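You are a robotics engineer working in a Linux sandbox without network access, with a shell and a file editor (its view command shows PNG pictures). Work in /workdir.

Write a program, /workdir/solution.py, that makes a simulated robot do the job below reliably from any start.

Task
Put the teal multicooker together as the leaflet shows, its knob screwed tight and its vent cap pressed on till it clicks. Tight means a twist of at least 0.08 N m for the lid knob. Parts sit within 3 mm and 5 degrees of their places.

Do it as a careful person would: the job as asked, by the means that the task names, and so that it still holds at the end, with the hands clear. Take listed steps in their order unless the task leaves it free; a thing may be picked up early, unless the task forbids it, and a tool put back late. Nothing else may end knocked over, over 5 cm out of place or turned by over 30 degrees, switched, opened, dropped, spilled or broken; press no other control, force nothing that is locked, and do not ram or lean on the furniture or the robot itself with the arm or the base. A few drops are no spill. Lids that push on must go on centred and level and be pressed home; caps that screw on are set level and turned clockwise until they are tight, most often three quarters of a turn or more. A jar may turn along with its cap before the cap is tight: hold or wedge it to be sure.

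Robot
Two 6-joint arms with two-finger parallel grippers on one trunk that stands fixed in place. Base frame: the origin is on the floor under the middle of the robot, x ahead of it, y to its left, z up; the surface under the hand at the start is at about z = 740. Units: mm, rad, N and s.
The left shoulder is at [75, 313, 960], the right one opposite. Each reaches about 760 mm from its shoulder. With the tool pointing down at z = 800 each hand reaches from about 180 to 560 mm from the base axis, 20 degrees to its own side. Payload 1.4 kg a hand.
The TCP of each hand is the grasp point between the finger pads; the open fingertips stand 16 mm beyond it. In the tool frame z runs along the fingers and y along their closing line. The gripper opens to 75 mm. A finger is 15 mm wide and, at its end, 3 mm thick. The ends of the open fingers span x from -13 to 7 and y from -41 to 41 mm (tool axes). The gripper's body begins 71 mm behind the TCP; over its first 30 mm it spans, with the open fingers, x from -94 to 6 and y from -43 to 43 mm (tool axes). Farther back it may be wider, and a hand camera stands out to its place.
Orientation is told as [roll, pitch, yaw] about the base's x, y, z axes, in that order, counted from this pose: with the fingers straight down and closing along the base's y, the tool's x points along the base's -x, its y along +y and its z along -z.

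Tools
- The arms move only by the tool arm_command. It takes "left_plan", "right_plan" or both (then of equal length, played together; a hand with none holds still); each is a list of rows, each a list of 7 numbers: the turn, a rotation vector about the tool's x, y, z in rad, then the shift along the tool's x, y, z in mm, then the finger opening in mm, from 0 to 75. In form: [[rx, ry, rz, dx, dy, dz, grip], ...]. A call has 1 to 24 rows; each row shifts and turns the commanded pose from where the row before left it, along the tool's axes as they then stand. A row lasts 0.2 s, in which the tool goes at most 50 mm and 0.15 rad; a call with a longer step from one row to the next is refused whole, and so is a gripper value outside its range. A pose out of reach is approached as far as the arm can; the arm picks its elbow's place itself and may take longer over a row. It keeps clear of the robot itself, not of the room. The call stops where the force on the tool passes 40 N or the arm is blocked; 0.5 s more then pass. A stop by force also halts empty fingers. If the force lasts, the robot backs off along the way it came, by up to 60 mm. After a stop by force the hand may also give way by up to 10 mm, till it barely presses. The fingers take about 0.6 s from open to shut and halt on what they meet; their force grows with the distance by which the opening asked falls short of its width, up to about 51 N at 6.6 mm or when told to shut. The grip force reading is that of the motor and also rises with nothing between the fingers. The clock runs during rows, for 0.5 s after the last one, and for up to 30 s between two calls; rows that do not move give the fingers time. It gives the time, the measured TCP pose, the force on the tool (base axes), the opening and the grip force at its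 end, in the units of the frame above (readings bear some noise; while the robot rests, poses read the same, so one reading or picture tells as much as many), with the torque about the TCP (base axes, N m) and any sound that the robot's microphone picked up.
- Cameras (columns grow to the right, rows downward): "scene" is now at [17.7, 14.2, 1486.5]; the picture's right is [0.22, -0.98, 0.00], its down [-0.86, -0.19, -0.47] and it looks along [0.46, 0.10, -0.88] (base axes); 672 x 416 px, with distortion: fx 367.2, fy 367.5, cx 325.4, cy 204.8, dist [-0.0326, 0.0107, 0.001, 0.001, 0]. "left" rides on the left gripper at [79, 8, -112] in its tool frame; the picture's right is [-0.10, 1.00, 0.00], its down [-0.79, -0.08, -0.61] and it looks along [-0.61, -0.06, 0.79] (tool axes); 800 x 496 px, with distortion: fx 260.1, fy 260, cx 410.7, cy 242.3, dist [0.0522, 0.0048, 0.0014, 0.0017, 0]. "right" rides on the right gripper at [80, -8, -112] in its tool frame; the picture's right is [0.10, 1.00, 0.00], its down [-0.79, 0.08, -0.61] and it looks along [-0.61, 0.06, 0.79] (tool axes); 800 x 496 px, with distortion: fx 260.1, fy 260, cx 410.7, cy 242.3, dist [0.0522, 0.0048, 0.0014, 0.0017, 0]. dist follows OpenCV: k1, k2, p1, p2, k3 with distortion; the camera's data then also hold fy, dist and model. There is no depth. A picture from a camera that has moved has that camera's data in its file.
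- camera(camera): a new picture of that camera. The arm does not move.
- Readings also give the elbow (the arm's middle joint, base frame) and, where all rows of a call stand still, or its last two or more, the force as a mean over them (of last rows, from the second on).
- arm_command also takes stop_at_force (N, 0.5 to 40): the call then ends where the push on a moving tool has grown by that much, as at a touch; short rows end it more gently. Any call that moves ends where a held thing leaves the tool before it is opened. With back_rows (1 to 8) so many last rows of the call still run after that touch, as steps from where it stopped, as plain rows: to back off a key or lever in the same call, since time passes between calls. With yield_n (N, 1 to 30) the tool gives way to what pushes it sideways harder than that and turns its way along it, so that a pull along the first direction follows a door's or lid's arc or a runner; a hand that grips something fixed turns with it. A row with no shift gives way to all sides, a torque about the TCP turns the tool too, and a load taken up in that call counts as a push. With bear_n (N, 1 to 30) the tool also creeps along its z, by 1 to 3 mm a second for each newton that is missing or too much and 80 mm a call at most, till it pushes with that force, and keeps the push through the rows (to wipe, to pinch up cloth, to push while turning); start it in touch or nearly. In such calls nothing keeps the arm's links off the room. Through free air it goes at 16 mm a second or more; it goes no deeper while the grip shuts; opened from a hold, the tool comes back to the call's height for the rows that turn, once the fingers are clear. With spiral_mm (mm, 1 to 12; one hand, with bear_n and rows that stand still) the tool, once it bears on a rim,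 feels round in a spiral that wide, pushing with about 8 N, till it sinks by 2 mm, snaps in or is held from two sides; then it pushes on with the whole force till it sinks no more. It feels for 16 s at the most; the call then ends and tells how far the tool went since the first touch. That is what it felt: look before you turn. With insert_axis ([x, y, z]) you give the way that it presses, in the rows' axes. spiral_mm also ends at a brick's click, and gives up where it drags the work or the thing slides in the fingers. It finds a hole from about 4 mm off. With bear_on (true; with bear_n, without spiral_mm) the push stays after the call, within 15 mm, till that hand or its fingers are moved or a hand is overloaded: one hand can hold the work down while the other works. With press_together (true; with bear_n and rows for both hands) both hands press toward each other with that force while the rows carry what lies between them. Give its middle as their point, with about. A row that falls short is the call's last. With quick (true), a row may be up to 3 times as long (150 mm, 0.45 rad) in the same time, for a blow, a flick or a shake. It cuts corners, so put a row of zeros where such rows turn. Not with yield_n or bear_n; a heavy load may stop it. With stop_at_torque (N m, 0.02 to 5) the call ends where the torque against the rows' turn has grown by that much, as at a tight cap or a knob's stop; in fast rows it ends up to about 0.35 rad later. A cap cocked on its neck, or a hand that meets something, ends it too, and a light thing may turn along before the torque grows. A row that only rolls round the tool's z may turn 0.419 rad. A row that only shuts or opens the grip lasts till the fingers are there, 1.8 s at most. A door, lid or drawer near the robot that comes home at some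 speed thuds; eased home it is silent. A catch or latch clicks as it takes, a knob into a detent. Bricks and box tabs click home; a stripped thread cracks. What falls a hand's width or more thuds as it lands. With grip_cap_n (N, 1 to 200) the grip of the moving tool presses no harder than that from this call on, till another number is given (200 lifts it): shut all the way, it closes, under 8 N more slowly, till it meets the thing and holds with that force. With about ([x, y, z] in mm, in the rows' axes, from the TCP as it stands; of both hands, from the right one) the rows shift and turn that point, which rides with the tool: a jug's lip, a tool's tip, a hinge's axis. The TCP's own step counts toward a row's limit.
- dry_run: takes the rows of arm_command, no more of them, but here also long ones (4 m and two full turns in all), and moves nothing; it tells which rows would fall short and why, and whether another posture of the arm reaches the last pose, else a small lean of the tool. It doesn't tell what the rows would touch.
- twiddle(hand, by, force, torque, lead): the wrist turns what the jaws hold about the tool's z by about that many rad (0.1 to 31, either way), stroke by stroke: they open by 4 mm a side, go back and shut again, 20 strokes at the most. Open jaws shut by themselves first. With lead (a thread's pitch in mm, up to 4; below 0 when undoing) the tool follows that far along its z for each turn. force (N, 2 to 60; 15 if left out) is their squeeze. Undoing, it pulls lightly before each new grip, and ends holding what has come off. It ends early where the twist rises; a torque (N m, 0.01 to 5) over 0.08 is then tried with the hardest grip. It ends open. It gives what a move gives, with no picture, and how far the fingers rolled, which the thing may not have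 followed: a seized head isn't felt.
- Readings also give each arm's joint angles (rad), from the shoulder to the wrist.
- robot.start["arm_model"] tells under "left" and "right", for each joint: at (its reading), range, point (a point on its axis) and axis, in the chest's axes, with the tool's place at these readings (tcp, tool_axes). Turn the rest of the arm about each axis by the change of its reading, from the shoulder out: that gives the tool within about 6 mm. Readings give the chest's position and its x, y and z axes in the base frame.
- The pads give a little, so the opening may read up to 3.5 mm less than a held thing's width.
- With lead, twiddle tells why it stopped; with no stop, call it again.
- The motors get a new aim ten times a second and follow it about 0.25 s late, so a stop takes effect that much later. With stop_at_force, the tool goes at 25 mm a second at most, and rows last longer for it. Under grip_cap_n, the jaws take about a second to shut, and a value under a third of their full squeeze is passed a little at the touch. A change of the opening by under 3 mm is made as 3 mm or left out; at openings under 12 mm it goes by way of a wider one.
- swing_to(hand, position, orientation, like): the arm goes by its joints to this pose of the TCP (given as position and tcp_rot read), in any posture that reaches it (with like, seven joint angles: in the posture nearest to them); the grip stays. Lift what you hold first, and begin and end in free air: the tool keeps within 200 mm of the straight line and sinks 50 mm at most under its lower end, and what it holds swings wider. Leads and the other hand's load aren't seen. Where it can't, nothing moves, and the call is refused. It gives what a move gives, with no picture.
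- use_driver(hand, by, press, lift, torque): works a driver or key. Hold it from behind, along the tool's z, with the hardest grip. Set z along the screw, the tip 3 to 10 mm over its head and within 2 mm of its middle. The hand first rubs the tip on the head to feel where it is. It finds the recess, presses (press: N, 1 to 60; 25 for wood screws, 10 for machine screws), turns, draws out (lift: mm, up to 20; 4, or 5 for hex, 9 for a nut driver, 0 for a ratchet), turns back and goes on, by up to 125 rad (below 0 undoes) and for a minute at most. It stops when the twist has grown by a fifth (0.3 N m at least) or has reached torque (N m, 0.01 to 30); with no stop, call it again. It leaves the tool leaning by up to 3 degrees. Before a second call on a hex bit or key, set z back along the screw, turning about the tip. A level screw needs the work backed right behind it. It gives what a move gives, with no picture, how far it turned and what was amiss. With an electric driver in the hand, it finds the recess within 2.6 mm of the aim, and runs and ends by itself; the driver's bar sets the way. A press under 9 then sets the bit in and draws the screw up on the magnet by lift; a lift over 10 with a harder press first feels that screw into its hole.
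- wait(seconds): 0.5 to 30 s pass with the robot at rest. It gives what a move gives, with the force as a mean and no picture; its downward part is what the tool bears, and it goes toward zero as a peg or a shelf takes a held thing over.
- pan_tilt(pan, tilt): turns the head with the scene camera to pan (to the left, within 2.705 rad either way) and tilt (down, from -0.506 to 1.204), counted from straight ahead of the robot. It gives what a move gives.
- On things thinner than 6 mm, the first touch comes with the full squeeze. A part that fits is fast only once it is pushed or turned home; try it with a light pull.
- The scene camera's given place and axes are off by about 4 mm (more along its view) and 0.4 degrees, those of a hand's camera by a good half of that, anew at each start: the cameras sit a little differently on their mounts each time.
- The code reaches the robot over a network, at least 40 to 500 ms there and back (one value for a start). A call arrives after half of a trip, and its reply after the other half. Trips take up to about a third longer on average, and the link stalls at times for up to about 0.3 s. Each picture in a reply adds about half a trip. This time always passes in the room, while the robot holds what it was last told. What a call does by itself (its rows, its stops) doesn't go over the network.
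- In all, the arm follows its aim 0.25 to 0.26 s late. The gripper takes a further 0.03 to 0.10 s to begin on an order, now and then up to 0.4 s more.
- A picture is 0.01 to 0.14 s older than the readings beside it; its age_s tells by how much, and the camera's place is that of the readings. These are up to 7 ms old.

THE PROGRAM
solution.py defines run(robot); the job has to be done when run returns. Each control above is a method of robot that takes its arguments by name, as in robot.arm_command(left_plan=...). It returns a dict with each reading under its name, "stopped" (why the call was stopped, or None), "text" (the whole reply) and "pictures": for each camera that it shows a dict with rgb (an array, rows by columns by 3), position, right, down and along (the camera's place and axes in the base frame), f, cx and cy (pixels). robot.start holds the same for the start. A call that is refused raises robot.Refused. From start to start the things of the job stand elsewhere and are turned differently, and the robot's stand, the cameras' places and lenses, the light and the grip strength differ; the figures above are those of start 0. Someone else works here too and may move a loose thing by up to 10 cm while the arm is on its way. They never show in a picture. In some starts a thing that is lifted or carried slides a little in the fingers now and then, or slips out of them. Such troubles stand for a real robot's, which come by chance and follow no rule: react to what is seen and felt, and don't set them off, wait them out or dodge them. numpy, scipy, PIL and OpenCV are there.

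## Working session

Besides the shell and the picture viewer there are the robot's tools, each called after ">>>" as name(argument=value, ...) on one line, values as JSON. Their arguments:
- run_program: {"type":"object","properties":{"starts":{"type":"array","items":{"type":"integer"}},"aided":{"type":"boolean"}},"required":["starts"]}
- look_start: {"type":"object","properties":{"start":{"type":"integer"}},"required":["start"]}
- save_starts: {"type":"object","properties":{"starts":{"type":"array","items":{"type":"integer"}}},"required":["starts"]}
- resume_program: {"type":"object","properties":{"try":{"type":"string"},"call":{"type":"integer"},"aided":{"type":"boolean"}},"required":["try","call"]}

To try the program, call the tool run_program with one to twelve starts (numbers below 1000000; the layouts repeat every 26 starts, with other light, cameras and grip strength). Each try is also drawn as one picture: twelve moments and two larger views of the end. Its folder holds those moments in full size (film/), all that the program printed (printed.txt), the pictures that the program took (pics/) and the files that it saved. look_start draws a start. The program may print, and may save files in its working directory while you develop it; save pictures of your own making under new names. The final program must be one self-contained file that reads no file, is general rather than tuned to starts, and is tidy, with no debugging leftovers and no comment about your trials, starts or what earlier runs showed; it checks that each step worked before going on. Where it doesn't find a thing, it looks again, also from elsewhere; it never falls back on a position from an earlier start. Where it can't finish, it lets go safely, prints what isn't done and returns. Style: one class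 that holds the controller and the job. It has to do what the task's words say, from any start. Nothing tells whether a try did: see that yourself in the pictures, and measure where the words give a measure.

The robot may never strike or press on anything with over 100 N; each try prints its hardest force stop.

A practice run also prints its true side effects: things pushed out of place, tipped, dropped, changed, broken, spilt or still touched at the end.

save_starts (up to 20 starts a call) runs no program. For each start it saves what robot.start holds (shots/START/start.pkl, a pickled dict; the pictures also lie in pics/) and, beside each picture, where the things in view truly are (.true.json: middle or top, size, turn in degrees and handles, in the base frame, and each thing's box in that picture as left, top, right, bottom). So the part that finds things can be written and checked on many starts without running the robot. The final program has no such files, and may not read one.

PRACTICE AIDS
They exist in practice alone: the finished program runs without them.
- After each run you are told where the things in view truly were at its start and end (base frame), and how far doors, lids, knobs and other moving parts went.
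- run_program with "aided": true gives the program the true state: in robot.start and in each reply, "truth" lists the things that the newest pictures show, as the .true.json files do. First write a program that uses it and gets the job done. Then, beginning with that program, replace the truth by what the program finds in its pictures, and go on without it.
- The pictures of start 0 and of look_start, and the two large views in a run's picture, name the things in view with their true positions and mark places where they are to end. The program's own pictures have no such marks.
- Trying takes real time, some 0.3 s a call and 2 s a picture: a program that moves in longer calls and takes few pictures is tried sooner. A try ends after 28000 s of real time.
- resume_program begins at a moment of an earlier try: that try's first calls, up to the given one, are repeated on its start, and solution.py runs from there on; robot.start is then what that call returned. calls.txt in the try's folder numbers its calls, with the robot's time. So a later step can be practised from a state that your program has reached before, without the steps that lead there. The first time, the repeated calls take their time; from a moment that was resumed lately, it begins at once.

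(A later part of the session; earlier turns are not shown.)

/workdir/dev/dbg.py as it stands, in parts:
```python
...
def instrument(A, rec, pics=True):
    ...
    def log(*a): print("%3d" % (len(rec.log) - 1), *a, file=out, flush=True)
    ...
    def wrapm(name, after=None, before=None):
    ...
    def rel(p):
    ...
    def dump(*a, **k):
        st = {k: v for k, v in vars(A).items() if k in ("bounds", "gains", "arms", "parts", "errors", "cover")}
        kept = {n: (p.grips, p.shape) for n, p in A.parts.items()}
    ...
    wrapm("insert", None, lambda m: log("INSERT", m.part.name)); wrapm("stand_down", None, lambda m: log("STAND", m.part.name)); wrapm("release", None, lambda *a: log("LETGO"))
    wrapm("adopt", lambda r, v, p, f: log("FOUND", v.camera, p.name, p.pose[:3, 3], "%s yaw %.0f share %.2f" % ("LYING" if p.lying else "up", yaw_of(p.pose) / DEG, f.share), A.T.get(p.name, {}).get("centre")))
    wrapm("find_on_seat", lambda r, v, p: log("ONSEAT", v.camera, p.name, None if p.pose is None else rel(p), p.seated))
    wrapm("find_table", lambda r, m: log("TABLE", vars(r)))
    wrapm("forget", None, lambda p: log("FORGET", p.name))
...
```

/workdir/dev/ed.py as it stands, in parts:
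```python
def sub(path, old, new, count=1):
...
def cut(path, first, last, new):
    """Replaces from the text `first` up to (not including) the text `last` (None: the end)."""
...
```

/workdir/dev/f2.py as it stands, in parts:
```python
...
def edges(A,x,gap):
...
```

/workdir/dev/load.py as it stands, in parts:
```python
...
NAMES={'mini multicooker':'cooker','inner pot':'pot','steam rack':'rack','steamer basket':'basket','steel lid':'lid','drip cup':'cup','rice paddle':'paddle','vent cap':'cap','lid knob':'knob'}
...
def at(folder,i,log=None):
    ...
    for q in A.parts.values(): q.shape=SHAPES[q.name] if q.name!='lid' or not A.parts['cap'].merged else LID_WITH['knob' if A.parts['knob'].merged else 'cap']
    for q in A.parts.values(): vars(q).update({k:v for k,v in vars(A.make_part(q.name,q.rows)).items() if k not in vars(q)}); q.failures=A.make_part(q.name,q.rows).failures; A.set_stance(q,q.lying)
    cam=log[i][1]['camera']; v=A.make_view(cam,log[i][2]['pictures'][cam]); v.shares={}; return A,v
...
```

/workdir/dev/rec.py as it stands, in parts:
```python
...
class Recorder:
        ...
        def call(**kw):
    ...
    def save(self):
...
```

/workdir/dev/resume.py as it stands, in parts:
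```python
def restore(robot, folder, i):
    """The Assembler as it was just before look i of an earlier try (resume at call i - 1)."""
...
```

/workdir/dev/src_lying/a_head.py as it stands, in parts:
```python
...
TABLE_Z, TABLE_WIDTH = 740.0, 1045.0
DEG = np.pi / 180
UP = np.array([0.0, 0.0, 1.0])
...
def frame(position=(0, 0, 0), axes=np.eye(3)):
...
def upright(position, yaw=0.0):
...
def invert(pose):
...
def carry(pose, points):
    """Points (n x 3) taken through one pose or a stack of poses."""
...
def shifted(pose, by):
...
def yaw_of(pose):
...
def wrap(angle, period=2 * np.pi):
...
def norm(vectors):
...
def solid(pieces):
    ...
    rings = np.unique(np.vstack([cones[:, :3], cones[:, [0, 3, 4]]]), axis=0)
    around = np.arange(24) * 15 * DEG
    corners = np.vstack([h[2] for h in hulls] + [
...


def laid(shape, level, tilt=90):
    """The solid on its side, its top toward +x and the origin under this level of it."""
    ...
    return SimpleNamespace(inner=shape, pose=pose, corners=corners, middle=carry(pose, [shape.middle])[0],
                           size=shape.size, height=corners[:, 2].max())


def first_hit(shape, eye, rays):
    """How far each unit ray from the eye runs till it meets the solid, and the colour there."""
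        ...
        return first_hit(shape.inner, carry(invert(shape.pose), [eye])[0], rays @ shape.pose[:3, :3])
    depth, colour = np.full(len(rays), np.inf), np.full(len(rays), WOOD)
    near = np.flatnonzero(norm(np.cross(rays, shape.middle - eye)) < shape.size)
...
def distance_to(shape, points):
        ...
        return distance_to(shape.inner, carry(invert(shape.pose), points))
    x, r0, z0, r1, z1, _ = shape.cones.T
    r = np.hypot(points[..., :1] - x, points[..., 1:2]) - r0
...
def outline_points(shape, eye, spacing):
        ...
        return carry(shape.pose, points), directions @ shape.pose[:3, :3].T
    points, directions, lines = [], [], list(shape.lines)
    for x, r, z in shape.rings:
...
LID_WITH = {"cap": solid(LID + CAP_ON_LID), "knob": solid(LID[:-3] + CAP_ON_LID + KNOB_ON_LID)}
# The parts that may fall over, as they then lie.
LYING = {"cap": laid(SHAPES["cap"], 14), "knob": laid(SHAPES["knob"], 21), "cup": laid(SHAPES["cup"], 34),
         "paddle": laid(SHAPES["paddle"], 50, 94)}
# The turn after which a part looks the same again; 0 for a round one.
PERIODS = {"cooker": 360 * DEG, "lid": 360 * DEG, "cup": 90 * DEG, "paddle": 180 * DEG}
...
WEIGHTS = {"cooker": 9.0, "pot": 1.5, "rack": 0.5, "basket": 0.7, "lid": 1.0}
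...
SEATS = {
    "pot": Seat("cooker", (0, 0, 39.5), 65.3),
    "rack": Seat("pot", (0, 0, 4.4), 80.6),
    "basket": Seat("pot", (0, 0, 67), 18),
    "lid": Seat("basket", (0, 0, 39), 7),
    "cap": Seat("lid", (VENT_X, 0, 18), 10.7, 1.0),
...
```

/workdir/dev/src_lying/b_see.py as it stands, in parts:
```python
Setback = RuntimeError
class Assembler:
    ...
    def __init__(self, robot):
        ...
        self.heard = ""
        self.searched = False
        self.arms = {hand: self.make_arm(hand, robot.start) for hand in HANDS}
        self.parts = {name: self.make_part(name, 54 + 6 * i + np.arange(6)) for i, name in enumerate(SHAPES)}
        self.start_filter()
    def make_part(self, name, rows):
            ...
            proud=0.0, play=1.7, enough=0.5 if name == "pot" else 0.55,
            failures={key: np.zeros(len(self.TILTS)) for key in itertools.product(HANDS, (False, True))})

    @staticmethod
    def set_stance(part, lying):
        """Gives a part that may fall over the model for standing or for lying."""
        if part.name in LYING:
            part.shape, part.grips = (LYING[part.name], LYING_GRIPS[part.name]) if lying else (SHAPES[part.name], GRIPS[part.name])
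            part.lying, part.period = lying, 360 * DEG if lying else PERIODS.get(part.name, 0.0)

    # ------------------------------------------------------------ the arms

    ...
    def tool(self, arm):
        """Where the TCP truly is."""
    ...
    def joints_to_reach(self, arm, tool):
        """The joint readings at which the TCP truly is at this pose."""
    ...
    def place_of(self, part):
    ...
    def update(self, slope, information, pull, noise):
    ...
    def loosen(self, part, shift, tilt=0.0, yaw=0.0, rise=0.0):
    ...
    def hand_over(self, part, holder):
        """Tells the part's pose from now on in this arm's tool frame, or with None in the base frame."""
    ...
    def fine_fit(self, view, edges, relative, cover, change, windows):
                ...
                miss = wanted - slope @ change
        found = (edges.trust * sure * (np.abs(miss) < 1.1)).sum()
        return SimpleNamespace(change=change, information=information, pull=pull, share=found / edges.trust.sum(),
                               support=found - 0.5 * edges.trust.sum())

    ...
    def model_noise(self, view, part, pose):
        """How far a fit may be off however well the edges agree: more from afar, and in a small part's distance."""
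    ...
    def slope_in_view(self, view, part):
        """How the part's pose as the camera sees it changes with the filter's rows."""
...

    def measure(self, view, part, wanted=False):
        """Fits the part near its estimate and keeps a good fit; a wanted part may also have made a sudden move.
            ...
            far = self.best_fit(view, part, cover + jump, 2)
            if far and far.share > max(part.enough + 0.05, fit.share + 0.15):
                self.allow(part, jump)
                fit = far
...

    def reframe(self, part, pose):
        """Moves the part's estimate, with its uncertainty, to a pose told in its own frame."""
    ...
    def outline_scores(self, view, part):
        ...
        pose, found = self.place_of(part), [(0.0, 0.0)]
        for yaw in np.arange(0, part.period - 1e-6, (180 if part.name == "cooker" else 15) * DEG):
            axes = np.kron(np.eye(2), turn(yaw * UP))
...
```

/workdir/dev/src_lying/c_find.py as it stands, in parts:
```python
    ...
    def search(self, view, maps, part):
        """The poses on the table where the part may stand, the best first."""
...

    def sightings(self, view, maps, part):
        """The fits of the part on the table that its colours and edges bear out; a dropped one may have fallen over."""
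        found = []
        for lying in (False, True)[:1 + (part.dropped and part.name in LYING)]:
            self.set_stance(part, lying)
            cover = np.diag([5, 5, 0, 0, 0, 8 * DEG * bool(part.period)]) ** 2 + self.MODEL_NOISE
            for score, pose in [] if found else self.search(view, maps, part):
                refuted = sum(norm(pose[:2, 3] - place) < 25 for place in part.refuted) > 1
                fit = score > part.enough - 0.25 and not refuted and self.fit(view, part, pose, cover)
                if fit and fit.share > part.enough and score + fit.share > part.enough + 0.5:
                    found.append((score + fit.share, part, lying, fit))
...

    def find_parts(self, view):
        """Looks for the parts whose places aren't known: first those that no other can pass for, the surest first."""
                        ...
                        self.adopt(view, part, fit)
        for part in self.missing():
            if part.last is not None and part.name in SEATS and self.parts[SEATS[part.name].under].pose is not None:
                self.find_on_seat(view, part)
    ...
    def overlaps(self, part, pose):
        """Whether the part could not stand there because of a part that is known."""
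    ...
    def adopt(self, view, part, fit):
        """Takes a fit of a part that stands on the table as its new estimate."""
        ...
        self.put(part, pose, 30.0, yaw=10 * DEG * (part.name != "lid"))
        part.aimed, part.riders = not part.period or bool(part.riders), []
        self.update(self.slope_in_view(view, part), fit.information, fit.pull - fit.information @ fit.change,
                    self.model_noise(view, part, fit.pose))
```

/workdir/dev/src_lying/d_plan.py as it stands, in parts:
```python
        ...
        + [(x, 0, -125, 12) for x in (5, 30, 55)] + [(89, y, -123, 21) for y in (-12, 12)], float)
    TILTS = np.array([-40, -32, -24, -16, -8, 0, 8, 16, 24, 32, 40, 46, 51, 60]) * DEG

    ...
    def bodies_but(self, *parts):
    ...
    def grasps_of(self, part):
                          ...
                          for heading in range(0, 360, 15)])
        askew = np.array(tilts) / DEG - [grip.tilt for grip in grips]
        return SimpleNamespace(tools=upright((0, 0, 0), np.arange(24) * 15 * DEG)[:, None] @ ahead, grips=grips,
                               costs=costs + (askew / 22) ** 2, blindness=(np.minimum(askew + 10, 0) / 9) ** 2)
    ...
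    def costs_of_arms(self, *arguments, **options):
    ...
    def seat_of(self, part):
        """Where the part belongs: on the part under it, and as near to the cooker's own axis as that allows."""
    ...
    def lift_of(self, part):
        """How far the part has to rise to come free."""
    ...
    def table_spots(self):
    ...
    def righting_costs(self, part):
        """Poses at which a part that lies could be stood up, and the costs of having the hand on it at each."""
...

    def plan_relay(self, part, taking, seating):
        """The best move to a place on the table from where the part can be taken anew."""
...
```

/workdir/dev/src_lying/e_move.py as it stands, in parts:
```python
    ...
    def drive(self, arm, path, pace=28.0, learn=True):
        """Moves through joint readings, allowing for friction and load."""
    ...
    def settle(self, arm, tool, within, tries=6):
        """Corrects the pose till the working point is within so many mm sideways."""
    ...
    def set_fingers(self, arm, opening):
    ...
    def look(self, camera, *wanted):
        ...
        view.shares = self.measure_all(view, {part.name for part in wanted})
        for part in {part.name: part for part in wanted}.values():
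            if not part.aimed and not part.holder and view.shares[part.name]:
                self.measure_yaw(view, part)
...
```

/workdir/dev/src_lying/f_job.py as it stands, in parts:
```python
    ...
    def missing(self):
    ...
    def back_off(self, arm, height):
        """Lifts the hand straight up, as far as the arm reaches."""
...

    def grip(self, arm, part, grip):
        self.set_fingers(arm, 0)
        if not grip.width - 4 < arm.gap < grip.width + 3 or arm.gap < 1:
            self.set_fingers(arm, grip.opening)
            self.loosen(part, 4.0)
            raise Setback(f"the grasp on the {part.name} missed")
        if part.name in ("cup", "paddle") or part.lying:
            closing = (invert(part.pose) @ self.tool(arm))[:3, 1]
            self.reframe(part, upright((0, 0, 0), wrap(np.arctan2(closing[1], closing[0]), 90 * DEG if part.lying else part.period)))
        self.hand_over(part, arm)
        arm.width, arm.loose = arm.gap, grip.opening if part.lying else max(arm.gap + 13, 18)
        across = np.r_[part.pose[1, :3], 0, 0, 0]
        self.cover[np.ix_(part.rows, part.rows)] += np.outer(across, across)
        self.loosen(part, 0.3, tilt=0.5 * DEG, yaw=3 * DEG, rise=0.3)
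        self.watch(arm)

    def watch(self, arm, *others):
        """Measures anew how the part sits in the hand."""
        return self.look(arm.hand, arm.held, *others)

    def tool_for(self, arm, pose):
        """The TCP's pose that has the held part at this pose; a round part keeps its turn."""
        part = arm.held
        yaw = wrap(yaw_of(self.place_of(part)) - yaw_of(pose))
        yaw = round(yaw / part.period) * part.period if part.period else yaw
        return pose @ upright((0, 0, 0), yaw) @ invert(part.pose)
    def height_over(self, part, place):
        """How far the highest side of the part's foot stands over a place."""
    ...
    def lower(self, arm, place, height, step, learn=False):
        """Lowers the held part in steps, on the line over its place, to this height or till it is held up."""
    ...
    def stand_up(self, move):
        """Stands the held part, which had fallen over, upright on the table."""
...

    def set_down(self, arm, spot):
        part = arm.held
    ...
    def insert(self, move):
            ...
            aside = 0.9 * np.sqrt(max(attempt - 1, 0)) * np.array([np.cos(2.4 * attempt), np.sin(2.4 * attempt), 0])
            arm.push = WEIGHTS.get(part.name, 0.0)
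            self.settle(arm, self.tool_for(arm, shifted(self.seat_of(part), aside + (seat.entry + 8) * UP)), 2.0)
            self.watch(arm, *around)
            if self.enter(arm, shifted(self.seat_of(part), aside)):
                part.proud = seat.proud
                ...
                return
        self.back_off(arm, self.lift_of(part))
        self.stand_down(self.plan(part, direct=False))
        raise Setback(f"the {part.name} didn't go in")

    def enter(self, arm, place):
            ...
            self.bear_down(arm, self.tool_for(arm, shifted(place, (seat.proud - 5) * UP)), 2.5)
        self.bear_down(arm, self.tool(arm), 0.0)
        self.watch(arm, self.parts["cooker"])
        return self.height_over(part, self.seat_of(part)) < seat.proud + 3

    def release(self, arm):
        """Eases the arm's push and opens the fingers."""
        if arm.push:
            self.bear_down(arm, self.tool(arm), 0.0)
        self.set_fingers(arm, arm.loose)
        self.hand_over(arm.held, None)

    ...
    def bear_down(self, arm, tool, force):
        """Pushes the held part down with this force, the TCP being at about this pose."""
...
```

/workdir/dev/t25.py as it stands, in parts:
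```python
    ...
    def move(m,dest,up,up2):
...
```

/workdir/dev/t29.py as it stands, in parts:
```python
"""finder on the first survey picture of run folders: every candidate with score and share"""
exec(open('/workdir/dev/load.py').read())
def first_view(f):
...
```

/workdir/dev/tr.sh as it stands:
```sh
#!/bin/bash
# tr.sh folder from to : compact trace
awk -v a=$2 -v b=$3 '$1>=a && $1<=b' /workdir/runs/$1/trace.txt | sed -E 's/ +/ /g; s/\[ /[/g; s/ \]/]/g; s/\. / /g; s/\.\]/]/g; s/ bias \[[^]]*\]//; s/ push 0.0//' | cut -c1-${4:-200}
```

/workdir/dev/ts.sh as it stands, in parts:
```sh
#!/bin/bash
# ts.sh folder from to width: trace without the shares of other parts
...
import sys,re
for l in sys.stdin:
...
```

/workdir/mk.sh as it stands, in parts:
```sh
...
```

```bash
cd /workdir; cat dev/ed.py; git -C /workdir status 2>/dev/null | head -2; diff -rq src dev/src_lying; grep -n "lying\|LYING\|laid\|inner\|dropped\|righting\|stand_up\|set_stance\|table_spots" src/*.py dev/dbg.py dev/load.py dev/resume.py | cut -c1-150
```

```text
def sub(path, old, new, count=1):
    path='/workdir/src/'+path if '/' not in path else path
    s=open(path).read()
    assert old in s, (path, old[:70])
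    open(path,'w').write(s.replace(old,new,count))
def cut(path, first, last, new):
    """Replaces from the text `first` up to (not including) the text `last` (None: the end)."""
    path='/workdir/src/'+path if '/' not in path else path
    s=open(path).read(); a=s.index(first); b=len(s) if last is None else s.index(last,a+1)
    open(path,'w').write(s[:a]+new+s[b:])
src/a_head.py:140:        middle=middle, size=norm(corners - middle).max() + 1, height=corners[:, 2].max(), inner=None)
src/a_head.py:143:def laid(shape, level, tilt=90):
src/a_head.py:148:    return SimpleNamespace(inner=shape, pose=pose, corners=corners, middle=carry(pose, [shape.middle])[0],
src/a_head.py:154:    if shape.inner:
src/a_head.py:155:        return first_hit(shape.inner, carry(invert(shape.pose), [eye])[0], rays @ shape.pose[:3, :3])
src/a_head.py:188:    if shape.inner:
src/a_head.py:189:        return distance_to(shape.inner, carry(invert(shape.pose), points))
src/a_head.py:203:    if shape.inner:
src/a_head.py:204:        points, directions = outline_points(shape.inner, carry(invert(shape.pose), [eye])[0], spacing)
src/a_head.py:262:LYING = {"cap": laid(SHAPES["cap"], 14), "knob": laid(SHAPES["knob"], 21), "cup": laid(SHAPES["cup"], 34),
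src/a_head.py:263:         "paddle": laid(SHAPES["paddle"], 50, 94)}
src/a_head.py:292:LYING_GRIPS = {"cap": [Grip(0, 14.5, 20, 44, (0, 180))], "knob": [Grip(0, 18, 33, 56, (0, 180))],
src/b_see.py:26:            last=None, refuted=[], riders=[], holder=None, dropped=False, lying=False, aimed=False, seated=False, merged=False,
src/b_see.py:31:    def set_stance(part, lying):
src/b_see.py:32:        """Gives a part that may fall over the model for standing or for lying."""
src/b_see.py:33:        if part.name in LYING:
src/b_see.py:34:            part.shape, part.grips = (LYING[part.name], LYING_GRIPS[part.name]) if lying else (SHAPES[part.name], GRIPS[part.name])
src/b_see.py:35:            part.lying, part.period = lying, 360 * DEG if lying else PERIODS.get(part.name, 0.0)
src/b_see.py:389:        inner = profile[:, 2:-2]
src/b_see.py:390:        peaks = (inner >= profile[:, 1:-3]) & (inner > profile[:, 3:-1])
src/b_see.py:391:        merit = peaks * inner / (inner + 6) * np.exp(-0.5 * (steps[2:-2] / (0.6 * window)) ** 2)
src/c_find.py:9:        """The picture laid on the table's plane: for each colour, from -1 (not it) to 1 (it), 0 where hidden."""
src/c_find.py:92:        rough_yaws = np.arange(0, 360, 30) * DEG if part.lying else (0, 90 * DEG) if part.name == "paddle" else (0,)
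src/c_find.py:107:        """The fits of the part on the table that its colours and edges bear out; a dropped one may have fallen over."""
src/c_find.py:109:        for lying in (False, True)[:1 + (part.dropped and part.name in LYING)]:
src/c_find.py:110:            self.set_stance(part, lying)
src/c_find.py:116:                    found.append((score + fit.share, part, lying, fit))
src/c_find.py:129:            for _, part, lying, fit in sorted(found, key=lambda entry: -entry[0]):
src/c_find.py:131:                    self.set_stance(part, lying)
src/c_find.py:140:        self.set_stance(part, False)
src/d_plan.py:150:    def table_spots(self):
src/d_plan.py:153:    def righting_costs(self, part):
src/d_plan.py:155:        spots, chosen, shape = self.table_spots(), [], part.shape
src/d_plan.py:160:        costs = [self.costs_of_arms(part, pose @ invert(shape.pose), shape.inner.height + 20, self.bodies_but(part)) for pose in pos
src/d_plan.py:165:        spots = self.table_spots()
src/d_plan.py:187:        seating = self.righting_costs(part)[1].min(0) if part.lying else self.costs_of_arms(
src/e_move.py:36:            part.dropped = True
src/f_job.py:107:        if part.name in ("cup", "paddle") or part.lying:
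src/f_job.py:109:            self.reframe(part, upright((0, 0, 0), wrap(np.arctan2(closing[1], closing[0]), 90 * DEG if part.lying else part.period)))
src/f_job.py:111:        arm.width, arm.loose = arm.gap, grip.opening if part.lying else max(arm.gap + 13, 18)
src/f_job.py:151:    def stand_up(self, move):
src/f_job.py:153:        poses, costs = self.righting_costs(move.part)
src/f_job.py:156:        self.set_stance(move.part, False)
src/f_job.py:276:            elif move.part.lying:
src/f_job.py:277:                self.stand_up(move)
dev/dbg.py:3:NAMES={'mini multicooker':'cooker','inner pot':'pot','steam rack':'rack','steamer basket':'basket','steel lid':'lid','drip cup':'cup','ri
dev/dbg.py:73:    wrapm("adopt", lambda r, v, p, f: log("FOUND", v.camera, p.name, p.pose[:3, 3], "%s yaw %.0f share %.2f" % ("LYING" if p.lying else 
dev/load.py:5:NAMES={'mini multicooker':'cooker','inner pot':'pot','steam rack':'rack','steamer basket':'basket','steel lid':'lid','drip cup':'cup','r
dev/load.py:42:    for q in A.parts.values(): vars(q).update({k:v for k,v in vars(A.make_part(q.name,q.rows)).items() if k not in vars(q)}); q.failure
dev/resume.py:12:    for q in A.parts.values(): vars(q).update({k:v for k,v in vars(A.make_part(q.name,q.rows)).items() if k not in vars(q)}); q.failu
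```

```bash
cd /workdir; cat > /tmp/e1.py <<'E'
exec(open('/workdir/dev/ed.py').read())
# strip the code for fallen parts
sub('a_head.py', ", height=corners[:, 2].max(), inner=None)", ", height=corners[:, 2].max())")
cut('a_head.py', "def laid(", "def first_hit(", "")
cut('a_head.py', "    if shape.inner:\n        return first_hit", "    depth, colour = np.full", "")
cut('a_head.py', "    if shape.inner:\n        return distance_to", "    x, r0, z0, r1, z1, _ = shape.cones.T", "")
cut('a_head.py', "    if shape.inner:\n        points, dir", "    points, directions, lines = [], []", "")
cut('a_head.py', "# The parts that may fall over", "# The turn after which", "")
cut('a_head.py', "LYING_GRIPS = ", "PAD = ", "")
cut('b_see.py', "            last=None, refuted=[]", "            failures=", """            last=None, refuted=[], riders=[], holder=None, aimed=False, seated=False, merged=False, proud=0.0,
            play=1.7, enough=0.5 if name == "pot" else 0.55,
""")
cut('b_see.py', "    @staticmethod\n    def set_stance", "    # ------------------------------------------------------------ the arms", "")
sub('c_find.py', 'np.arange(0, 360, 30) * DEG if part.lying else (0, 90 * DEG)', '(0, 90 * DEG)')
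cut('c_find.py', "    def sightings(", "    def find_parts(", '''    def sightings(self, view, maps, part):
        """The fits of the part on the table that its colours and edges bear out."""
        cover = np.diag([5, 5, 0, 0, 0, 8 * DEG * bool(part.period)]) ** 2 + self.MODEL_NOISE
        for score, pose in self.search(view, maps, part):
            refuted = sum(norm(pose[:2, 3] - place) < 25 for place in part.refuted) > 1
            fit = score > part.enough - 0.25 and not refuted and self.fit(view, part, pose, cover)
            if fit and fit.share > part.enough and score + fit.share > part.enough + 0.5:
                yield score + fit.share, part, fit

''')
cut('c_find.py', "            for _, part, lying, fit", "        for part in self.missing():\n            if part.last", '''            for _, part, fit in sorted(found, key=lambda entry: -entry[0]):
                if part.pose is None and not self.overlaps(part, fit.pose):
                    self.adopt(view, part, fit)
''')
sub('c_find.py', "        self.set_stance(part, False)\n", "")
cut('d_plan.py', "    def table_spots(", "    def plan_relay(", "")
sub('d_plan.py', "        spots = self.table_spots()\n", """        spots = upright(list(itertools.product(self.bounds.front + np.arange(40, 300, 35), range(-420, 421, 35),
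                                               [TABLE_Z])))
""")
sub('d_plan.py', """self.righting_costs(part)[1].min(0) if part.lying else self.costs_of_arms(
            part, self.seat_of(part), SEATS[part.name].entry + 20, self.bodies_but(part), setting=True)""",
"""self.costs_of_arms(part, self.seat_of(part), SEATS[part.name].entry + 20, self.bodies_but(part),
                                     setting=True)""")
sub('d_plan.py', "[-40, -32, -24, -16,", "[-24, -16,")
sub('e_move.py', "            part.dropped = True\n", "")
cut('f_job.py', "    def stand_up(", "    def set_down(", "")
sub('f_job.py', "            elif move.part.lying:\n                self.stand_up(move)\n", "")

# grip: wider tolerance, flat parts square to the pads
cut('f_job.py', "    def grip(self, arm, part, grip):", "    def watch(", '''    def grip(self, arm, part, grip):
        self.set_fingers(arm, 0)
        if not grip.width - 4 < arm.gap < grip.width + 4.5 or arm.gap < 1:
            self.set_fingers(arm, grip.opening)
            self.loosen(part, 4.0)
            raise Setback(f"the grasp on the {part.name} missed")
        self.hand_over(part, arm)
        arm.width = arm.gap
        across = np.r_[part.pose[1, :3], 0, 0, 0]
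        self.cover[np.ix_(part.rows, part.rows)] += np.outer(across, across)
        self.loosen(part, 0.3, tilt=0.5 * DEG, yaw=3 * DEG, rise=0.3)
        if part.name in ("cup", "paddle"):
            self.square_in_hand(part)
        self.watch(arm)

    def square_in_hand(self, part):
        """Takes it as given that the pads have turned the part till its flat sides lie on them."""
        self.reframe(part, upright((0, 0, 0), wrap(np.arctan2(part.pose[1, 1], part.pose[1, 0]), part.period)))
        closing = part.pose[1, :3]
        face, information = closing.round(), np.zeros((6, 6))
        information[3:, 3:] = np.diag(face == 0) / (0.15 * DEG) ** 2
        self.update(np.eye(len(self.cover))[part.rows], information,
                    information @ np.r_[0, 0, 0, np.cross(face, closing)], np.zeros((6, 6)))

''')
sub('f_job.py', """        if arm.push:
            self.bear_down(arm, self.tool(arm), 0.0)
        self.set_fingers(arm, arm.loose)
""", """        self.bear_down(arm, self.tool(arm), 0.0)
        self.set_fingers(arm, max(arm.width + 13, 18))
""")
sub('f_job.py', """                return
        self.back_off(arm, self.lift_of(part))
""", """                return
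        arm.push = WEIGHTS.get(part.name, 0.0)
        self.back_off(arm, self.lift_of(part))
""")
# rims are not taken with the hand leaning back
sub('d_plan.py', """        askew = np.array(tilts) / DEG - [grip.tilt for grip in grips]
""", """        costs[:, [grip.radius > 0 and tilt < -20 * DEG for grip, tilt in zip(grips, tilts)]] = np.inf
        askew = np.array(tilts) / DEG - [grip.tilt for grip in grips]
""")
# jumps need as many edges as the fit that they replace
sub('b_see.py', """        found = (edges.trust * sure * (np.abs(miss) < 1.1)).sum()
        return SimpleNamespace(change=change, information=information, pull=pull, share=found / edges.trust.sum(),
                               support=found - 0.5 * edges.trust.sum())""",
"""        found, sought = edges.trust @ (sure * (np.abs(miss) < 1.1)), edges.trust.sum()
        return SimpleNamespace(change=change, information=information, pull=pull, share=found / sought, sought=sought,
                               support=found - sought / 2)""")
sub('b_see.py', """            if far and far.share > max(part.enough + 0.05, fit.share + 0.15):
""", """            if far and self.clearly_better(far, fit):
""")
sub('b_see.py', """    def measure(self, view, part, wanted=False):""", '''    @staticmethod
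    def clearly_better(fit, former):
        """Whether a fit finds far more of the part's edges, and not just by hiding the others."""
        share = fit.share * min(fit.sought / (0.9 * former.sought), 1)
        return fit.support > 5 and share > max(0.56, former.share + 0.15)

    def measure(self, view, part, wanted=False):''')
# the cooker's front
sub('b_see.py', "        self.searched = False\n", "        self.searched = False\n        self.front_lead = 0.0\n")
sub('b_see.py', '(180 if part.name == "cooker" else 15) * DEG', '15 * DEG')
sub('b_see.py', """    def reframe(self, part, pose):""", '''    def check_front(self, view):
        """Adds up how much better the pictures show the cooker as believed than back to front, and keeps the better."""
        cooker, about = self.parts["cooker"], upright((0, 0, 0), np.pi)
        fits = [self.fit(view, cooker, pose, self.MODEL_NOISE) for pose in self.place_of(cooker) @ [np.eye(4), about]]
        if all(fits):
            self.front_lead += fits[0].support - fits[1].support
        if self.front_lead < 0:
            self.reframe(cooker, about)
            self.front_lead = -self.front_lead

    def reframe(self, part, pose):''')
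sub('c_find.py', """        part.aimed, part.riders = not part.period or bool(part.riders), []
        self.update(self.slope_in_view(view, part), fit.information, fit.pull - fit.information @ fit.change,
                    self.model_noise(view, part, fit.pose))
""", """        self.update(self.slope_in_view(view, part), fit.information, fit.pull - fit.information @ fit.change,
                    self.model_noise(view, part, fit.pose))
        if part.name == "cooker" and not part.riders:
            self.front_lead = 0.0
            self.check_front(view)
        part.aimed, part.riders = not part.period or part.name == "cooker" or bool(part.riders), []
""")
sub('e_move.py', """        for part in {part.name: part for part in wanted}.values():
""", """        if self.front_lead < 100 and (view.shares.get("cooker") or 0) > 0.6:
            self.check_front(view)
        for part in {part.name: part for part in wanted}.values():
""")
sub('/workdir/dev/dbg.py', '"%s yaw %.0f share %.2f" % ("LYING" if p.lying else "up", yaw_of', '"yaw %.0f share %.2f" % (yaw_of')
sub('/workdir/dev/dbg.py', '"errors", "cover")}', '"errors", "cover", "front_lead")}')
sub('/workdir/dev/dbg.py', '    wrapm("find_table"', '    wrapm("check_front", lambda r, v: log("FRONT", v.camera, "%.0f yaw %.0f" % (A.front_lead, yaw_of(A.place_of(A.parts["cooker"])) / DEG), A.T.get("cooker", {}).get("yaw")))\n    wrapm("find_table"')
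sub('/workdir/dev/load.py', '; A.set_stance(q,q.lying)', '')
sub('/workdir/dev/resume.py', '; A.set_stance(q,q.lying)', '')
E
python3 /tmp/e1.py && ./mk.sh src/z_run.py && grep -n "loose\b\|arm.width" src/*.py; cat dev/t29.py | head -30
```

```text
1905 solution.py
src/f_job.py:91:        slid = norm(carry(part.pose @ invert(held), [PAD]) - PAD) > 6 or abs(arm.gap - arm.width) > 3
src/f_job.py:108:        arm.width = arm.gap
src/f_job.py:219:        self.set_fingers(arm, max(arm.width + 13, 18))
"""finder on the first survey picture of run folders: every candidate with score and share"""
exec(open('/workdir/dev/load.py').read())
def first_view(f):
    log=pickle.load(open(f+'/log.pkl','rb'))
    i=next(i for i,(n,k,r) in enumerate(log) if n=='camera' and k['camera']=='scene')
    A=Assembler(SimpleNamespace(start=log[0][2]))
    for arm in A.arms.values(): A.take_readings(arm,log[i-1][2])
    pic=log[i][2]['pictures']['scene']; pic['rgb']=cv2.imread(sorted(glob.glob(f+'/pics/*_scene.png'))[1])[:,:,::-1].copy()
    T={NAMES[t['name']]:t for t in log[i][2].get('truth',[]) if t['name'] in NAMES}
    return A,A.make_view('scene',pic),T
if __name__=='__main__':
  for f in sys.argv[1:]:
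    A,v,T=first_view(f); maps=A.plan_view(v); A.bounds=A.find_table(maps); free=A.clear_known(v,maps)
    o=os.path.basename(f)[4:]
    for n in ('rack','basket','lid'):
        p=A.parts[n]; cover=np.diag([5,5,0,0,0,8*DEG*bool(p.period)])**2+A.MODEL_NOISE; o+=' | '+n
        for score,pose in A.search(v,free,p):
            fit=A.fit(v,p,pose,cover); who=min(T,key=lambda k:norm(pose[:2,3]-T[k]['centre'][:2])) if T else '?'
            if T and norm(pose[:2,3]-T[who]['centre'][:2])>60: who='none'
            o+=' %s:%.2f/%.2f'%(who[:3].upper() if who==n else who[:3],score,fit.share if fit else 0)
    print(o,flush=True)
```

```bash
cd /workdir; grep -c "check_front\|clearly_better\|square_in_hand" src/*.py; cat > dev/p14.py <<'E'


def wiggle(A, arm, place, radius, force=3.0):
    part = arm.held
    height = A.place_of(part)[2, 3] - place[2, 3] - 1.5
    angles = np.linspace(0, 3 * np.pi, 13)
    loop = np.c_[np.cos(angles), np.sin(angles), 0 * angles] * radius * np.sin(angles / 3)[:, None]
    arm.push = -force
    A.drive(arm, A.joints_to_reach(arm, frame(loop + height * UP) @ A.tool_for(arm, place)), 4.0)
    A.log("  wiggle", radius, A.rel(part))


def run(robot):
    A, rec = restore(robot, "035_start160", 503)
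    try:
        cup, cooker = A.parts["cup"], A.parts["cooker"]; arm = cup.holder; seat = SEATS["cup"]
        A.loosen(cup, 0.3, tilt=0.5 * DEG, yaw=3 * DEG); A.square_in_hand(cup); arm.width = arm.gap
        trials = [(m, o) for o in [(0, 0), (0, 0), (0, 0), (1.5, 0), (-1.5, 0), (0, 1.5), (0, -1.5), (2.5, 0), (-2.5, 0), (0, 2.5), (0, -2.5)] for m in "w"] + [("s", o) for o in [(2.5, 0), (-2.5, 0), (0, 2.5), (0, -2.5)]]
        for mode, off in trials:
            arm.push = 0.0
            A.settle(arm, A.tool_for(arm, shifted(A.seat_of(cup), (seat.entry + 12) * UP)), 4.0)
            A.settle(arm, A.tool_for(arm, shifted(A.seat_of(cup), (*off, seat.entry + 8))), 2.0)
            A.watch(arm, cooker)
            place = shifted(A.seat_of(cup), (*off, 0))
            A.lower(arm, place, seat.entry + 3, 3.0, learn=True)
            A.settle(arm, A.tool_for(arm, shifted(place, (seat.entry + 2.5) * UP)), 0.6, 9)
            A.lower(arm, place, seat.entry - 7, 10.0)
            n = 0; c0 = cooker.pose.copy()
            if mode == "w":
                for radius in (3, 5, 7, 9, 11):
                    if A.height_over(cup, place) < seat.entry - 3.5: break
                    wiggle(A, arm, place, radius); n += 1
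            elif A.height_over(cup, place) > seat.entry - 3.5:
                A.bear_down(arm, A.tool(arm), 0.0)
                down = (-A.tool(arm)[2, :3]).tolist()
                r = A.call("arm_command", **{arm.hand + "_plan": [[0, 0, 0, 0, 0, 0, 0]] * 3}, bear_n=5, spiral_mm=6, insert_axis=down)
                arm.aim, arm.bias = arm.joints, np.zeros(6); n = 9
            h = A.height_over(cup, place)
            arm.push = 0.0
            if h < seat.entry - 3.5: A.lower(arm, place, -5, 15.0)
            A.log("RESULT", mode, off, "wiggles", n, "h %.1f end %.1f" % (h, A.height_over(cup, place)))
            A.bear_down(arm, A.tool(arm), 0.0)
            A.back_off(arm, A.lift_of(cup) - 6)
    finally:
        rec.save()
E
./mk.sh dev/rec.py dev/dbg.py dev/resume.py dev/p14.py
```

```text
src/a_head.py:0
src/b_see.py:3
src/c_find.py:1
src/d_plan.py:0
src/e_move.py:1
src/f_job.py:2
src/z_run.py:0
2067 solution.py
```

>>> resume_program(try="035_start160", call=502, aided=true)

```text
start 160: the program ran to its end; ended at 1183 s after 241 calls; force stops 0; side effects: rc cup is still touched; picture: runs/036_start160/film.png
truly, at the start (base frame, mm): mini multicooker middle [473.0, 136.0, 792.0], turned -10.0 degrees; inner pot middle [377.0, 373.0, 782.0], turned 8.0 degrees; steam rack middle [565.0, -176.0, 765.0], turned 76.0 degrees; steamer basket middle [559.0, 351.0, 763.0], turned -81.0 degrees; steel lid middle [371.0, -119.0, 763.0], turned 97.0 degrees; drip cup middle [437.0, 559.0, 766.0], turned 102.0 degrees; rice paddle middle [521.0, 559.0, 807.0], turned -94.0 degrees; vent cap middle [446.0, -257.0, 749.0], turned 84.0 degrees; lid knob middle [511.0, -332.0, 755.0], turned 2.0 degrees; rice cooker plug middle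 [574.0, 770.0, 963.0], turned 90.0 degrees
truly, at the end (base frame, mm): mini multicooker middle [365.0, 138.0, 792.0], turned -61.0 degrees; inner pot middle [367.0, 138.0, 822.0], turned -23.0 degrees; steamer basket middle [367.0, 139.0, 870.0], turned -148.0 degrees; steel lid middle [367.0, 140.0, 909.0], turned -62.0 degrees; drip cup middle [322.0, 226.0, 827.0], turned 26.0 degrees; rice paddle middle [521.0, 559.0, 807.0], turned -94.0 degrees; vent cap middle [387.0, 102.0, 913.0], turned 127.0 degrees; lid knob middle [367.0, 140.0, 935.0], turned 62.0 degrees
```

```bash
cd /workdir; grep -E "RESULT|TEXT|wiggle " runs/036_start160/trace.txt | sed -E 's/ +/ /g' | cut -c1-330; grep " look " runs/036_start160/trace.txt | sed -E 's/ +/ /g; s/.*(coo[0-9.]+ cup[0-9.]+).*inhand (\[[^]]*\]).*ERR (\[[^]]*\] ttilt . dyaw \S+).*cooker (\[[^]]*\]).*ERR/\1 \2 \3 \4/' | cut -c1-170
```

```text
511 wiggle 3 off [ 2.6 -3.1 25.7] tilt 0.9 yaw -0.6
512 wiggle 5 off [ 0.9 -0.8 25.6] tilt 0.5 yaw -0.1
513 wiggle 7 off [ 1.1 -1.6 25.5] tilt 1.1 yaw -0.1
514 wiggle 9 off [ 1.2 -1.1 25.6] tilt 0.4 yaw 0.0
515 wiggle 11 off [-3.1 2.2 19.2] tilt 1.1 yaw 0.1
517 RESULT w (0, 0) wiggles 5 h 19.5 end 1.2
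530 wiggle 3 off [ 5. -1.7 25.7] tilt 1.0 yaw 0.0
531 wiggle 5 off [ 1.6 -0.5 25.9] tilt 0.2 yaw -0.3
532 wiggle 7 off [ 0.6 -1. 25.5] tilt 0.4 yaw -0.1
533 wiggle 9 off [-3.4 2. 19.6] tilt 0.7 yaw 0.2
535 RESULT w (0, 0) wiggles 4 h 19.8 end 1.3
546 wiggle 3 off [ 3.5 -1.9 25.9] tilt 0.7 yaw -0.5
547 wiggle 5 off [ 1.1 -1.3 25.3] tilt 0.5 yaw -0.2
548 wiggle 7 off [ 0.4 -1.9 25.3] tilt 0.9 yaw -0.1
549 wiggle 9 off [ 0.9 -0.8 25.5] tilt 0.2 yaw -0.1
550 wiggle 11 off [-3.6 2.8 18.6] tilt 1.1 yaw 0.2
552 RESULT w (0, 0) wiggles 5 h 19.0 end 1.0
565 wiggle 3 off [ 2.3 -2.7 25.4] tilt 0.8 yaw -0.2
566 wiggle 5 off [ 2.3 -1.6 25.5] tilt 0.4 yaw -0.2
567 wiggle 7 off [ 2.1 -1.6 25.3] tilt 0.8 yaw -0.3
568 wiggle 9 off [ 1.5 -1. 25.1] tilt 0.4 yaw -0.1
569 wiggle 11 off [ 1.1 -0.8 25.1] tilt 0.3 yaw 0.1
569 RESULT w (1.5, 0) wiggles 5 h 25.2 end 25.2
582 wiggle 3 off [ 1. -0.1 25.9] tilt 0.4 yaw 0.1
583 wiggle 5 off [-0.1 -0.6 25.7] tilt 0.4 yaw -0.3
584 wiggle 7 off [-0.3 -1.3 25.4] tilt 0.7 yaw -0.2
585 wiggle 9 off [-3.6 2.1 20.3] tilt 0.8 yaw 0.1
587 RESULT w (-1.5, 0) wiggles 4 h 20.6 end 0.9
597 wiggle 3 off [ 1.2 -1.5 25.4] tilt 0.5 yaw -0.4
598 wiggle 5 off [ 1.2 -0.3 25.3] tilt 0.7 yaw -0.1
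599 wiggle 7 off [ 0.1 0. 25.1] tilt 0.7 yaw -0.4
600 wiggle 9 off [-3.3 3.1 18.2] tilt 0.9 yaw 0.2
602 RESULT w (0, 1.5) wiggles 4 h 18.5 end 0.8
614 wiggle 3 off [ 2.3 -3.7 25.4] tilt 0.7 yaw -0.3
615 wiggle 5 off [ 0.7 -3.6 25.2] tilt 0.5 yaw -0.4
616 wiggle 7 off [ 1.1 -3.4 25. ] tilt 1.0 yaw -0.4
617 wiggle 9 off [ 0.7 -3.8 24.9] tilt 0.8 yaw 0.1
618 wiggle 11 off [-0.3 -1.6 25.1] tilt 0.3 yaw 0.1
618 RESULT w (0, -1.5) wiggles 5 h 25.2 end 25.2
631 wiggle 3 off [ 5.9 -1.2 25.6] tilt 1.2 yaw -0.3
632 wiggle 5 off [ 3. -0. 25.7] tilt 0.1 yaw 0.1
633 wiggle 7 off [ 2.1 -3.5 25.6] tilt 0.8 yaw -0.2
634 wiggle 9 off [ 1.3 -1.8 25.1] tilt 0.5 yaw -0.1
635 wiggle 11 off [-2.8 2.6 18.3] tilt 1.3 yaw 0.1
637 RESULT w (2.5, 0) wiggles 5 h 18.8 end 1.1
648 wiggle 3 off [ 1. -2.7 25.5] tilt 0.7 yaw -0.3
649 wiggle 5 off [-0.7 -1.8 25.3] tilt 0.6 yaw -0.3
650 wiggle 7 off [-1.5 -2.2 25.2] tilt 0.7 yaw -0.0
651 wiggle 9 off [-4. 2.5 20.1] tilt 0.9 yaw 0.1
653 RESULT w (-2.5, 0) wiggles 4 h 20.3 end 0.8
664 wiggle 3 off [ 4.6 2.2 25.7] tilt 0.7 yaw -0.2
665 wiggle 5 off [ 2.2 2.9 25.7] tilt 0.2 yaw -0.1
666 wiggle 7 off [ 1.5 2. 25.7] tilt 0.5 yaw -0.0
667 wiggle 9 off [ 0.8 2.1 25.6] tilt 0.5 yaw 0.0
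668 wiggle 11 off [-3.9 1.9 19.6] tilt 0.7 yaw 0.1
670 RESULT w (0, 2.5) wiggles 5 h 19.8 end 0.9
682 wiggle 3 off [ 2.6 -4.2 25.3] tilt 0.5 yaw -0.2
683 wiggle 5 off [ 1.4 -3.6 25.3] tilt 0.2 yaw -0.2
684 wiggle 7 off [ 1. -2.5 25.2] tilt 0.4 yaw -0.1
685 wiggle 9 off [ 0.7 -3.5 24.9] tilt 0.9 yaw -0.2
686 wiggle 11 off [ 1. -2.9 24.8] tilt 0.4 yaw 0.1
686 RESULT w (0, -2.5) wiggles 5 h 24.9 end 24.9
698 TEXT None ['the left tool went since the first touch: [0.9, 0.2, -0.1]']
698 RESULT s (2.5, 0) wiggles 9 h 26.7 end 26.7
711 TEXT None ['the left tool went since the first touch: [1.1, 0.4, -0.4]']
711 RESULT s (-2.5, 0) wiggles 9 h 26.4 end 26.4
727 TEXT None ['the left tool went since the first touch: [-2.6, -2.9, 0.4]']
727 RESULT s (0, 2.5) wiggles 9 h 28.6 end 28.6
741 TEXT None ['the left tool went since the first touch: [1.3, 2.7, -0.1]']
741 RESULT s (0, -2.5) wiggles 9 h 26.8 end 26.8
505 look left coo0.81 bas0.69 cup0.72 | cup [321.1 230. 810.1] off [ 2.8 -1.1 35.4] tilt 0.4 yaw -0.2 inhand [23.4 -0.6 38.8] [ -0. -140.1 0. ] ERR [1. 2.1 1.5] ttilt 0 d
522 look left coo0.83 pot0.87 bas0.73 cup0.66 | cup [320.8 231.9 809.5] off [ 2.5 0.9 34.8] tilt 0.4 yaw 0.3 inhand [23.4 -0.6 38.8] [ -0.1 -140.2 -0. ] ERR [0.7 1.8 0.9]
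540 look left coo0.81 pot0.88 bas0.75 cup0.65 | cup [320. 229.7 810. ] off [ 1.7 -1.2 35.3] tilt 0.2 yaw -0.0 inhand [23.3 -0.6 38.7] [ -0.1 -140.2 -0. ] ERR [0.9 1.7 1.5
557 look left coo0.80 pot0.87 bas0.68 cup0.65 | cup [321.6 230.2 809.6] off [ 3.3 -0.7 34.9] tilt 0.4 yaw 0.1 inhand [23.3 -0.7 38.8] [ -0.2 -140.2 -0. ] ERR [0.4 2.1 1.1
573 look left coo0.81 pot0.87 bas0.74 cup0.65 | cup [318.4 231.6 809.6] off [ 0.2 0.7 34.9] tilt 0.4 yaw 0.3 inhand [23.3 -0.7 38.8] [ -0.2 -140.2 -0. ] ERR [0.5 2.4 1. ]
592 look left coo0.80 bas0.53 cup0.67 | cup [320.8 230.4 810. ] off [ 2.5 -0.6 35.3] tilt 0.4 yaw -0.3 inhand [23.3 -0.7 38.9] [ -0.3 -140.3 0. ] ERR [0.6 2.4 1.5] ttilt 
608 look left coo0.82 pot0.87 bas0.79 cup0.66 | cup [321.3 229.8 809.1] off [ 3.1 -1. 34.4] tilt 0.4 yaw 0.2 inhand [23.2 -0.7 38.9] [ -0.3 -140.3 0. ] ERR [0.2 1.7 1.5] 
623 look left coo0.81 pot0.96 bas0.78 cup0.65 | cup [321. 231.3 807.3] off [ 2.8 0.4 32.6] tilt 0.6 yaw 0.1 inhand [23.1 -0.7 39. ] [ -0.4 -140.3 0. ] ERR [1. 2. 0.8] tti
643 look left coo0.78 pot0.88 bas0.64 cup0.64 | cup [317. 230.5 808.2] off [-1.2 -0.4 33.5] tilt 0.2 yaw 0.2 inhand [23.1 -0.7 39. ] [ -0.4 -140.3 0. ] ERR [1. 1.4 0.7] t
658 look left coo0.80 pot0.95 bas0.60 cup0.66 | cup [321.2 232. 810.1] off [ 2.9 1.1 35.4] tilt 0.3 yaw 0.2 inhand [23.1 -0.7 39.1] [ -0.5 -140.2 0. ] ERR [1.1 2. 1.6] tt
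675 look left coo0.82 pot0.87 bas0.81 cup0.66 | cup [320.9 228.1 809.5] off [ 2.7 -2.7 34.8] tilt 0.4 yaw 0.4 inhand [23.1 -0.7 39.1] [ -0.6 -140.2 0.1] ERR [0.8 0.9 1. ]
692 look left coo0.82 pot0.96 bas0.75 cup0.68 | cup [320.9 230.3 807.8] off [ 2.7 -0.5 33.1] tilt 0.3 yaw 0.0 inhand [23.1 -0.7 39.1] [ -0.6 -140.2 0.1] ERR [0.9 1.1 1.3]
703 look left coo0.79 pot0.95 bas0.70 cup0.62 | cup [317.7 229. 809.5] off [-0.5 -1.7 34.8] tilt 0.3 yaw -0.0 inhand [23. -0.7 39.1] [ -0.7 -140.2 0.1] ERR [0.6 1. 1. ] t
718 look left coo0.77 bas0.53 cup0.68 | cup [319.8 232.5 809.5] off [ 1.5 1.7 34.8] tilt 0.2 yaw 0.2 inhand [23. -0.7 39.1] [ -0.7 -140.2 0.1] ERR [0.7 2.4 0.9] ttilt 1 d
735 look left coo0.80 pot0.87 bas0.67 cup0.63 | cup [320.6 227.4 809. ] off [ 2.4 -3.3 34.3] tilt 0.4 yaw 0.1 inhand [22.9 -0.7 39.1] [ -0.8 -140.2 0.1] ERR [0.5 1.3 1.4]
```

```bash
cd /workdir; dev/ts.sh 036_start160 505 522 200 | cut -c1-220; cat > dev/t39.py <<'E'
"""true end places of cup and paddle, against the cooker and against each other"""
exec(open('/workdir/dev/load.py').read())
R=[]
for f in sorted(glob.glob('/workdir/runs/0[23]*/log.pkl')):
    log=pickle.load(open(f,'rb')); T=log[-1][2].get('truth') or []
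    T={NAMES[t['name']]:t for t in T if t['name'] in NAMES}
    if not all(k in T for k in('cooker','cup','paddle')) or abs(T['cup']['centre'][2]-801)>1 or abs(T['paddle']['centre'][2]-842)>1: continue
    c=T['cooker']; C=upright(c['centre'],c['yaw']*DEG)@frame((0,2.5,0))
    R.append(np.r_[carry(invert(C),[T['cup']['centre']])[0,:2],carry(invert(C),[T['paddle']['centre']])[0,:2],wrap(T['cup']['yaw']-c['yaw'],90)])
R=np.array(R); np.set_printoptions(precision=2); print(len(R),R.mean(0),R.std(0)); print(np.sort(R[:,0])); print(np.sort(R[:,1])); print(np.sort(R[:,4]))
E
python3 dev/t39.py
```

```text
505 FRONT left 48 yaw -61 None
505 left coo0.81 cup0.72 |cup off [2.8 -1.1 35.4] t 0.4 yaw -0.2 ih [23.4 -0.6 38.8] [-0 -140.1 0] ERR [1 2.1 1.5] tt 0 dyaw 1 |cooker ERR [1.3 0.8 2.4] tt 0 dyaw -0
506 l miss [0.1 -0.1 0.6] off [0.1 -0.1 32.9] t 0.2 yaw 0.3
507 l miss [-0.8 0.4 0.5] off [-0.8 0.4 29.9] t 0.2 yaw 0.2
508 l miss [-0.4 -0.6 0] off [-0.4 -0.6 28.3] t 0.2 yaw 0.1
509 l miss [0.5 0.1 -0.5] off [0.5 0.1 27.3] t 0.2 yaw 0.2
510 l miss [3.5 -2.9 7.3] off [3.5 -2.9 25.6] t 1.2 yaw -0.3
511 wiggle 3 off [2.6 -3.1 25.7] t 0.9 yaw -0.6
512 wiggle 5 off [0.9 -0.8 25.6] t 0.5 yaw -0.1
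513 wiggle 7 off [1.1 -1.6 25.5] t 1.1 yaw -0.1
514 wiggle 9 off [1.2 -1.1 25.6] t 0.4
515 wiggle 11 off [-3.1 2.2 19.2] t 1.1 yaw 0.1
516 l miss [-2 3 -0.2] off [-2 3 3.9] t 1.0 yaw 0.4
517 l miss [-1.2 1.4 6] off [-1.2 1.4 1] t 0.6 yaw 0.5
517 RESULT w (0, 0) wiggles 5 h 19.5 end 1.2
518 l miss [-0.4 1 0.3] push -0.0 off [-1.6 2.4 1.3] t 0.6 yaw 0.6
520 l miss [-2.1 2.7 -0.9] off [-2.1 2.7 36.4] t 0.6 yaw 0.3
521 l miss [1.4 1.3 1.3] off [1.4 1.3 34.6] t 0.4 yaw 0.1
522 FRONT left 94 yaw -61 -61.0
522 left coo0.83 cup0.66 |cup off [2.5 0.9 34.8] t 0.4 yaw 0.3 ih [23.4 -0.6 38.8] [-0.1 -140.2 -0] ERR [0.7 1.8 0.9] tt 1 dyaw 0 |cooker ERR [1.3 0.7 2.4] tt 0 dyaw -0
41 [-103.89   -0.09  103.89    0.34   -0.24] [0.61 0.72 0.6  0.87 1.14]
[-105.33 -105.   -104.86 -104.7  -104.69 -104.61 -104.61 -104.53 -104.36 -104.36 -104.35 -104.22 -104.15 -104.1  -104.03 -104.03 -104.   -104.   -104.   -103.92 -103.92 -103.81 -103.77 -103.77
 -103.77 -103.76 -103.74 -103.56 -103.56 -103.51 -103.43 -103.41 -103.36 -103.36 -103.35 -103.35 -103.22 -102.94 -102.86 -102.81 -102.59]
[-1.5  -1.24 -1.24 -1.22 -1.22 -0.95 -0.8  -0.75 -0.68 -0.62 -0.51 -0.51 -0.5  -0.5  -0.38 -0.37 -0.36 -0.3  -0.28 -0.14 -0.13  0.02  0.02  0.05  0.12  0.14  0.15  0.46  0.46  0.46  0.5   0.5   0.5
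  0.6   0.6   0.61  0.61  0.83  1.14  1.42  1.43]
[-2. -2. -2. -2. -2. -2. -2. -1. -1. -1. -1. -1. -1. -1. -1. -1.  0.  0.  0.  0.  0.  0.  0.  0.  0.  0.  0.  0.  0.  0.  0.  1.  1.  1.  1.  1.  1.  1.  2.  2.  2.]
```

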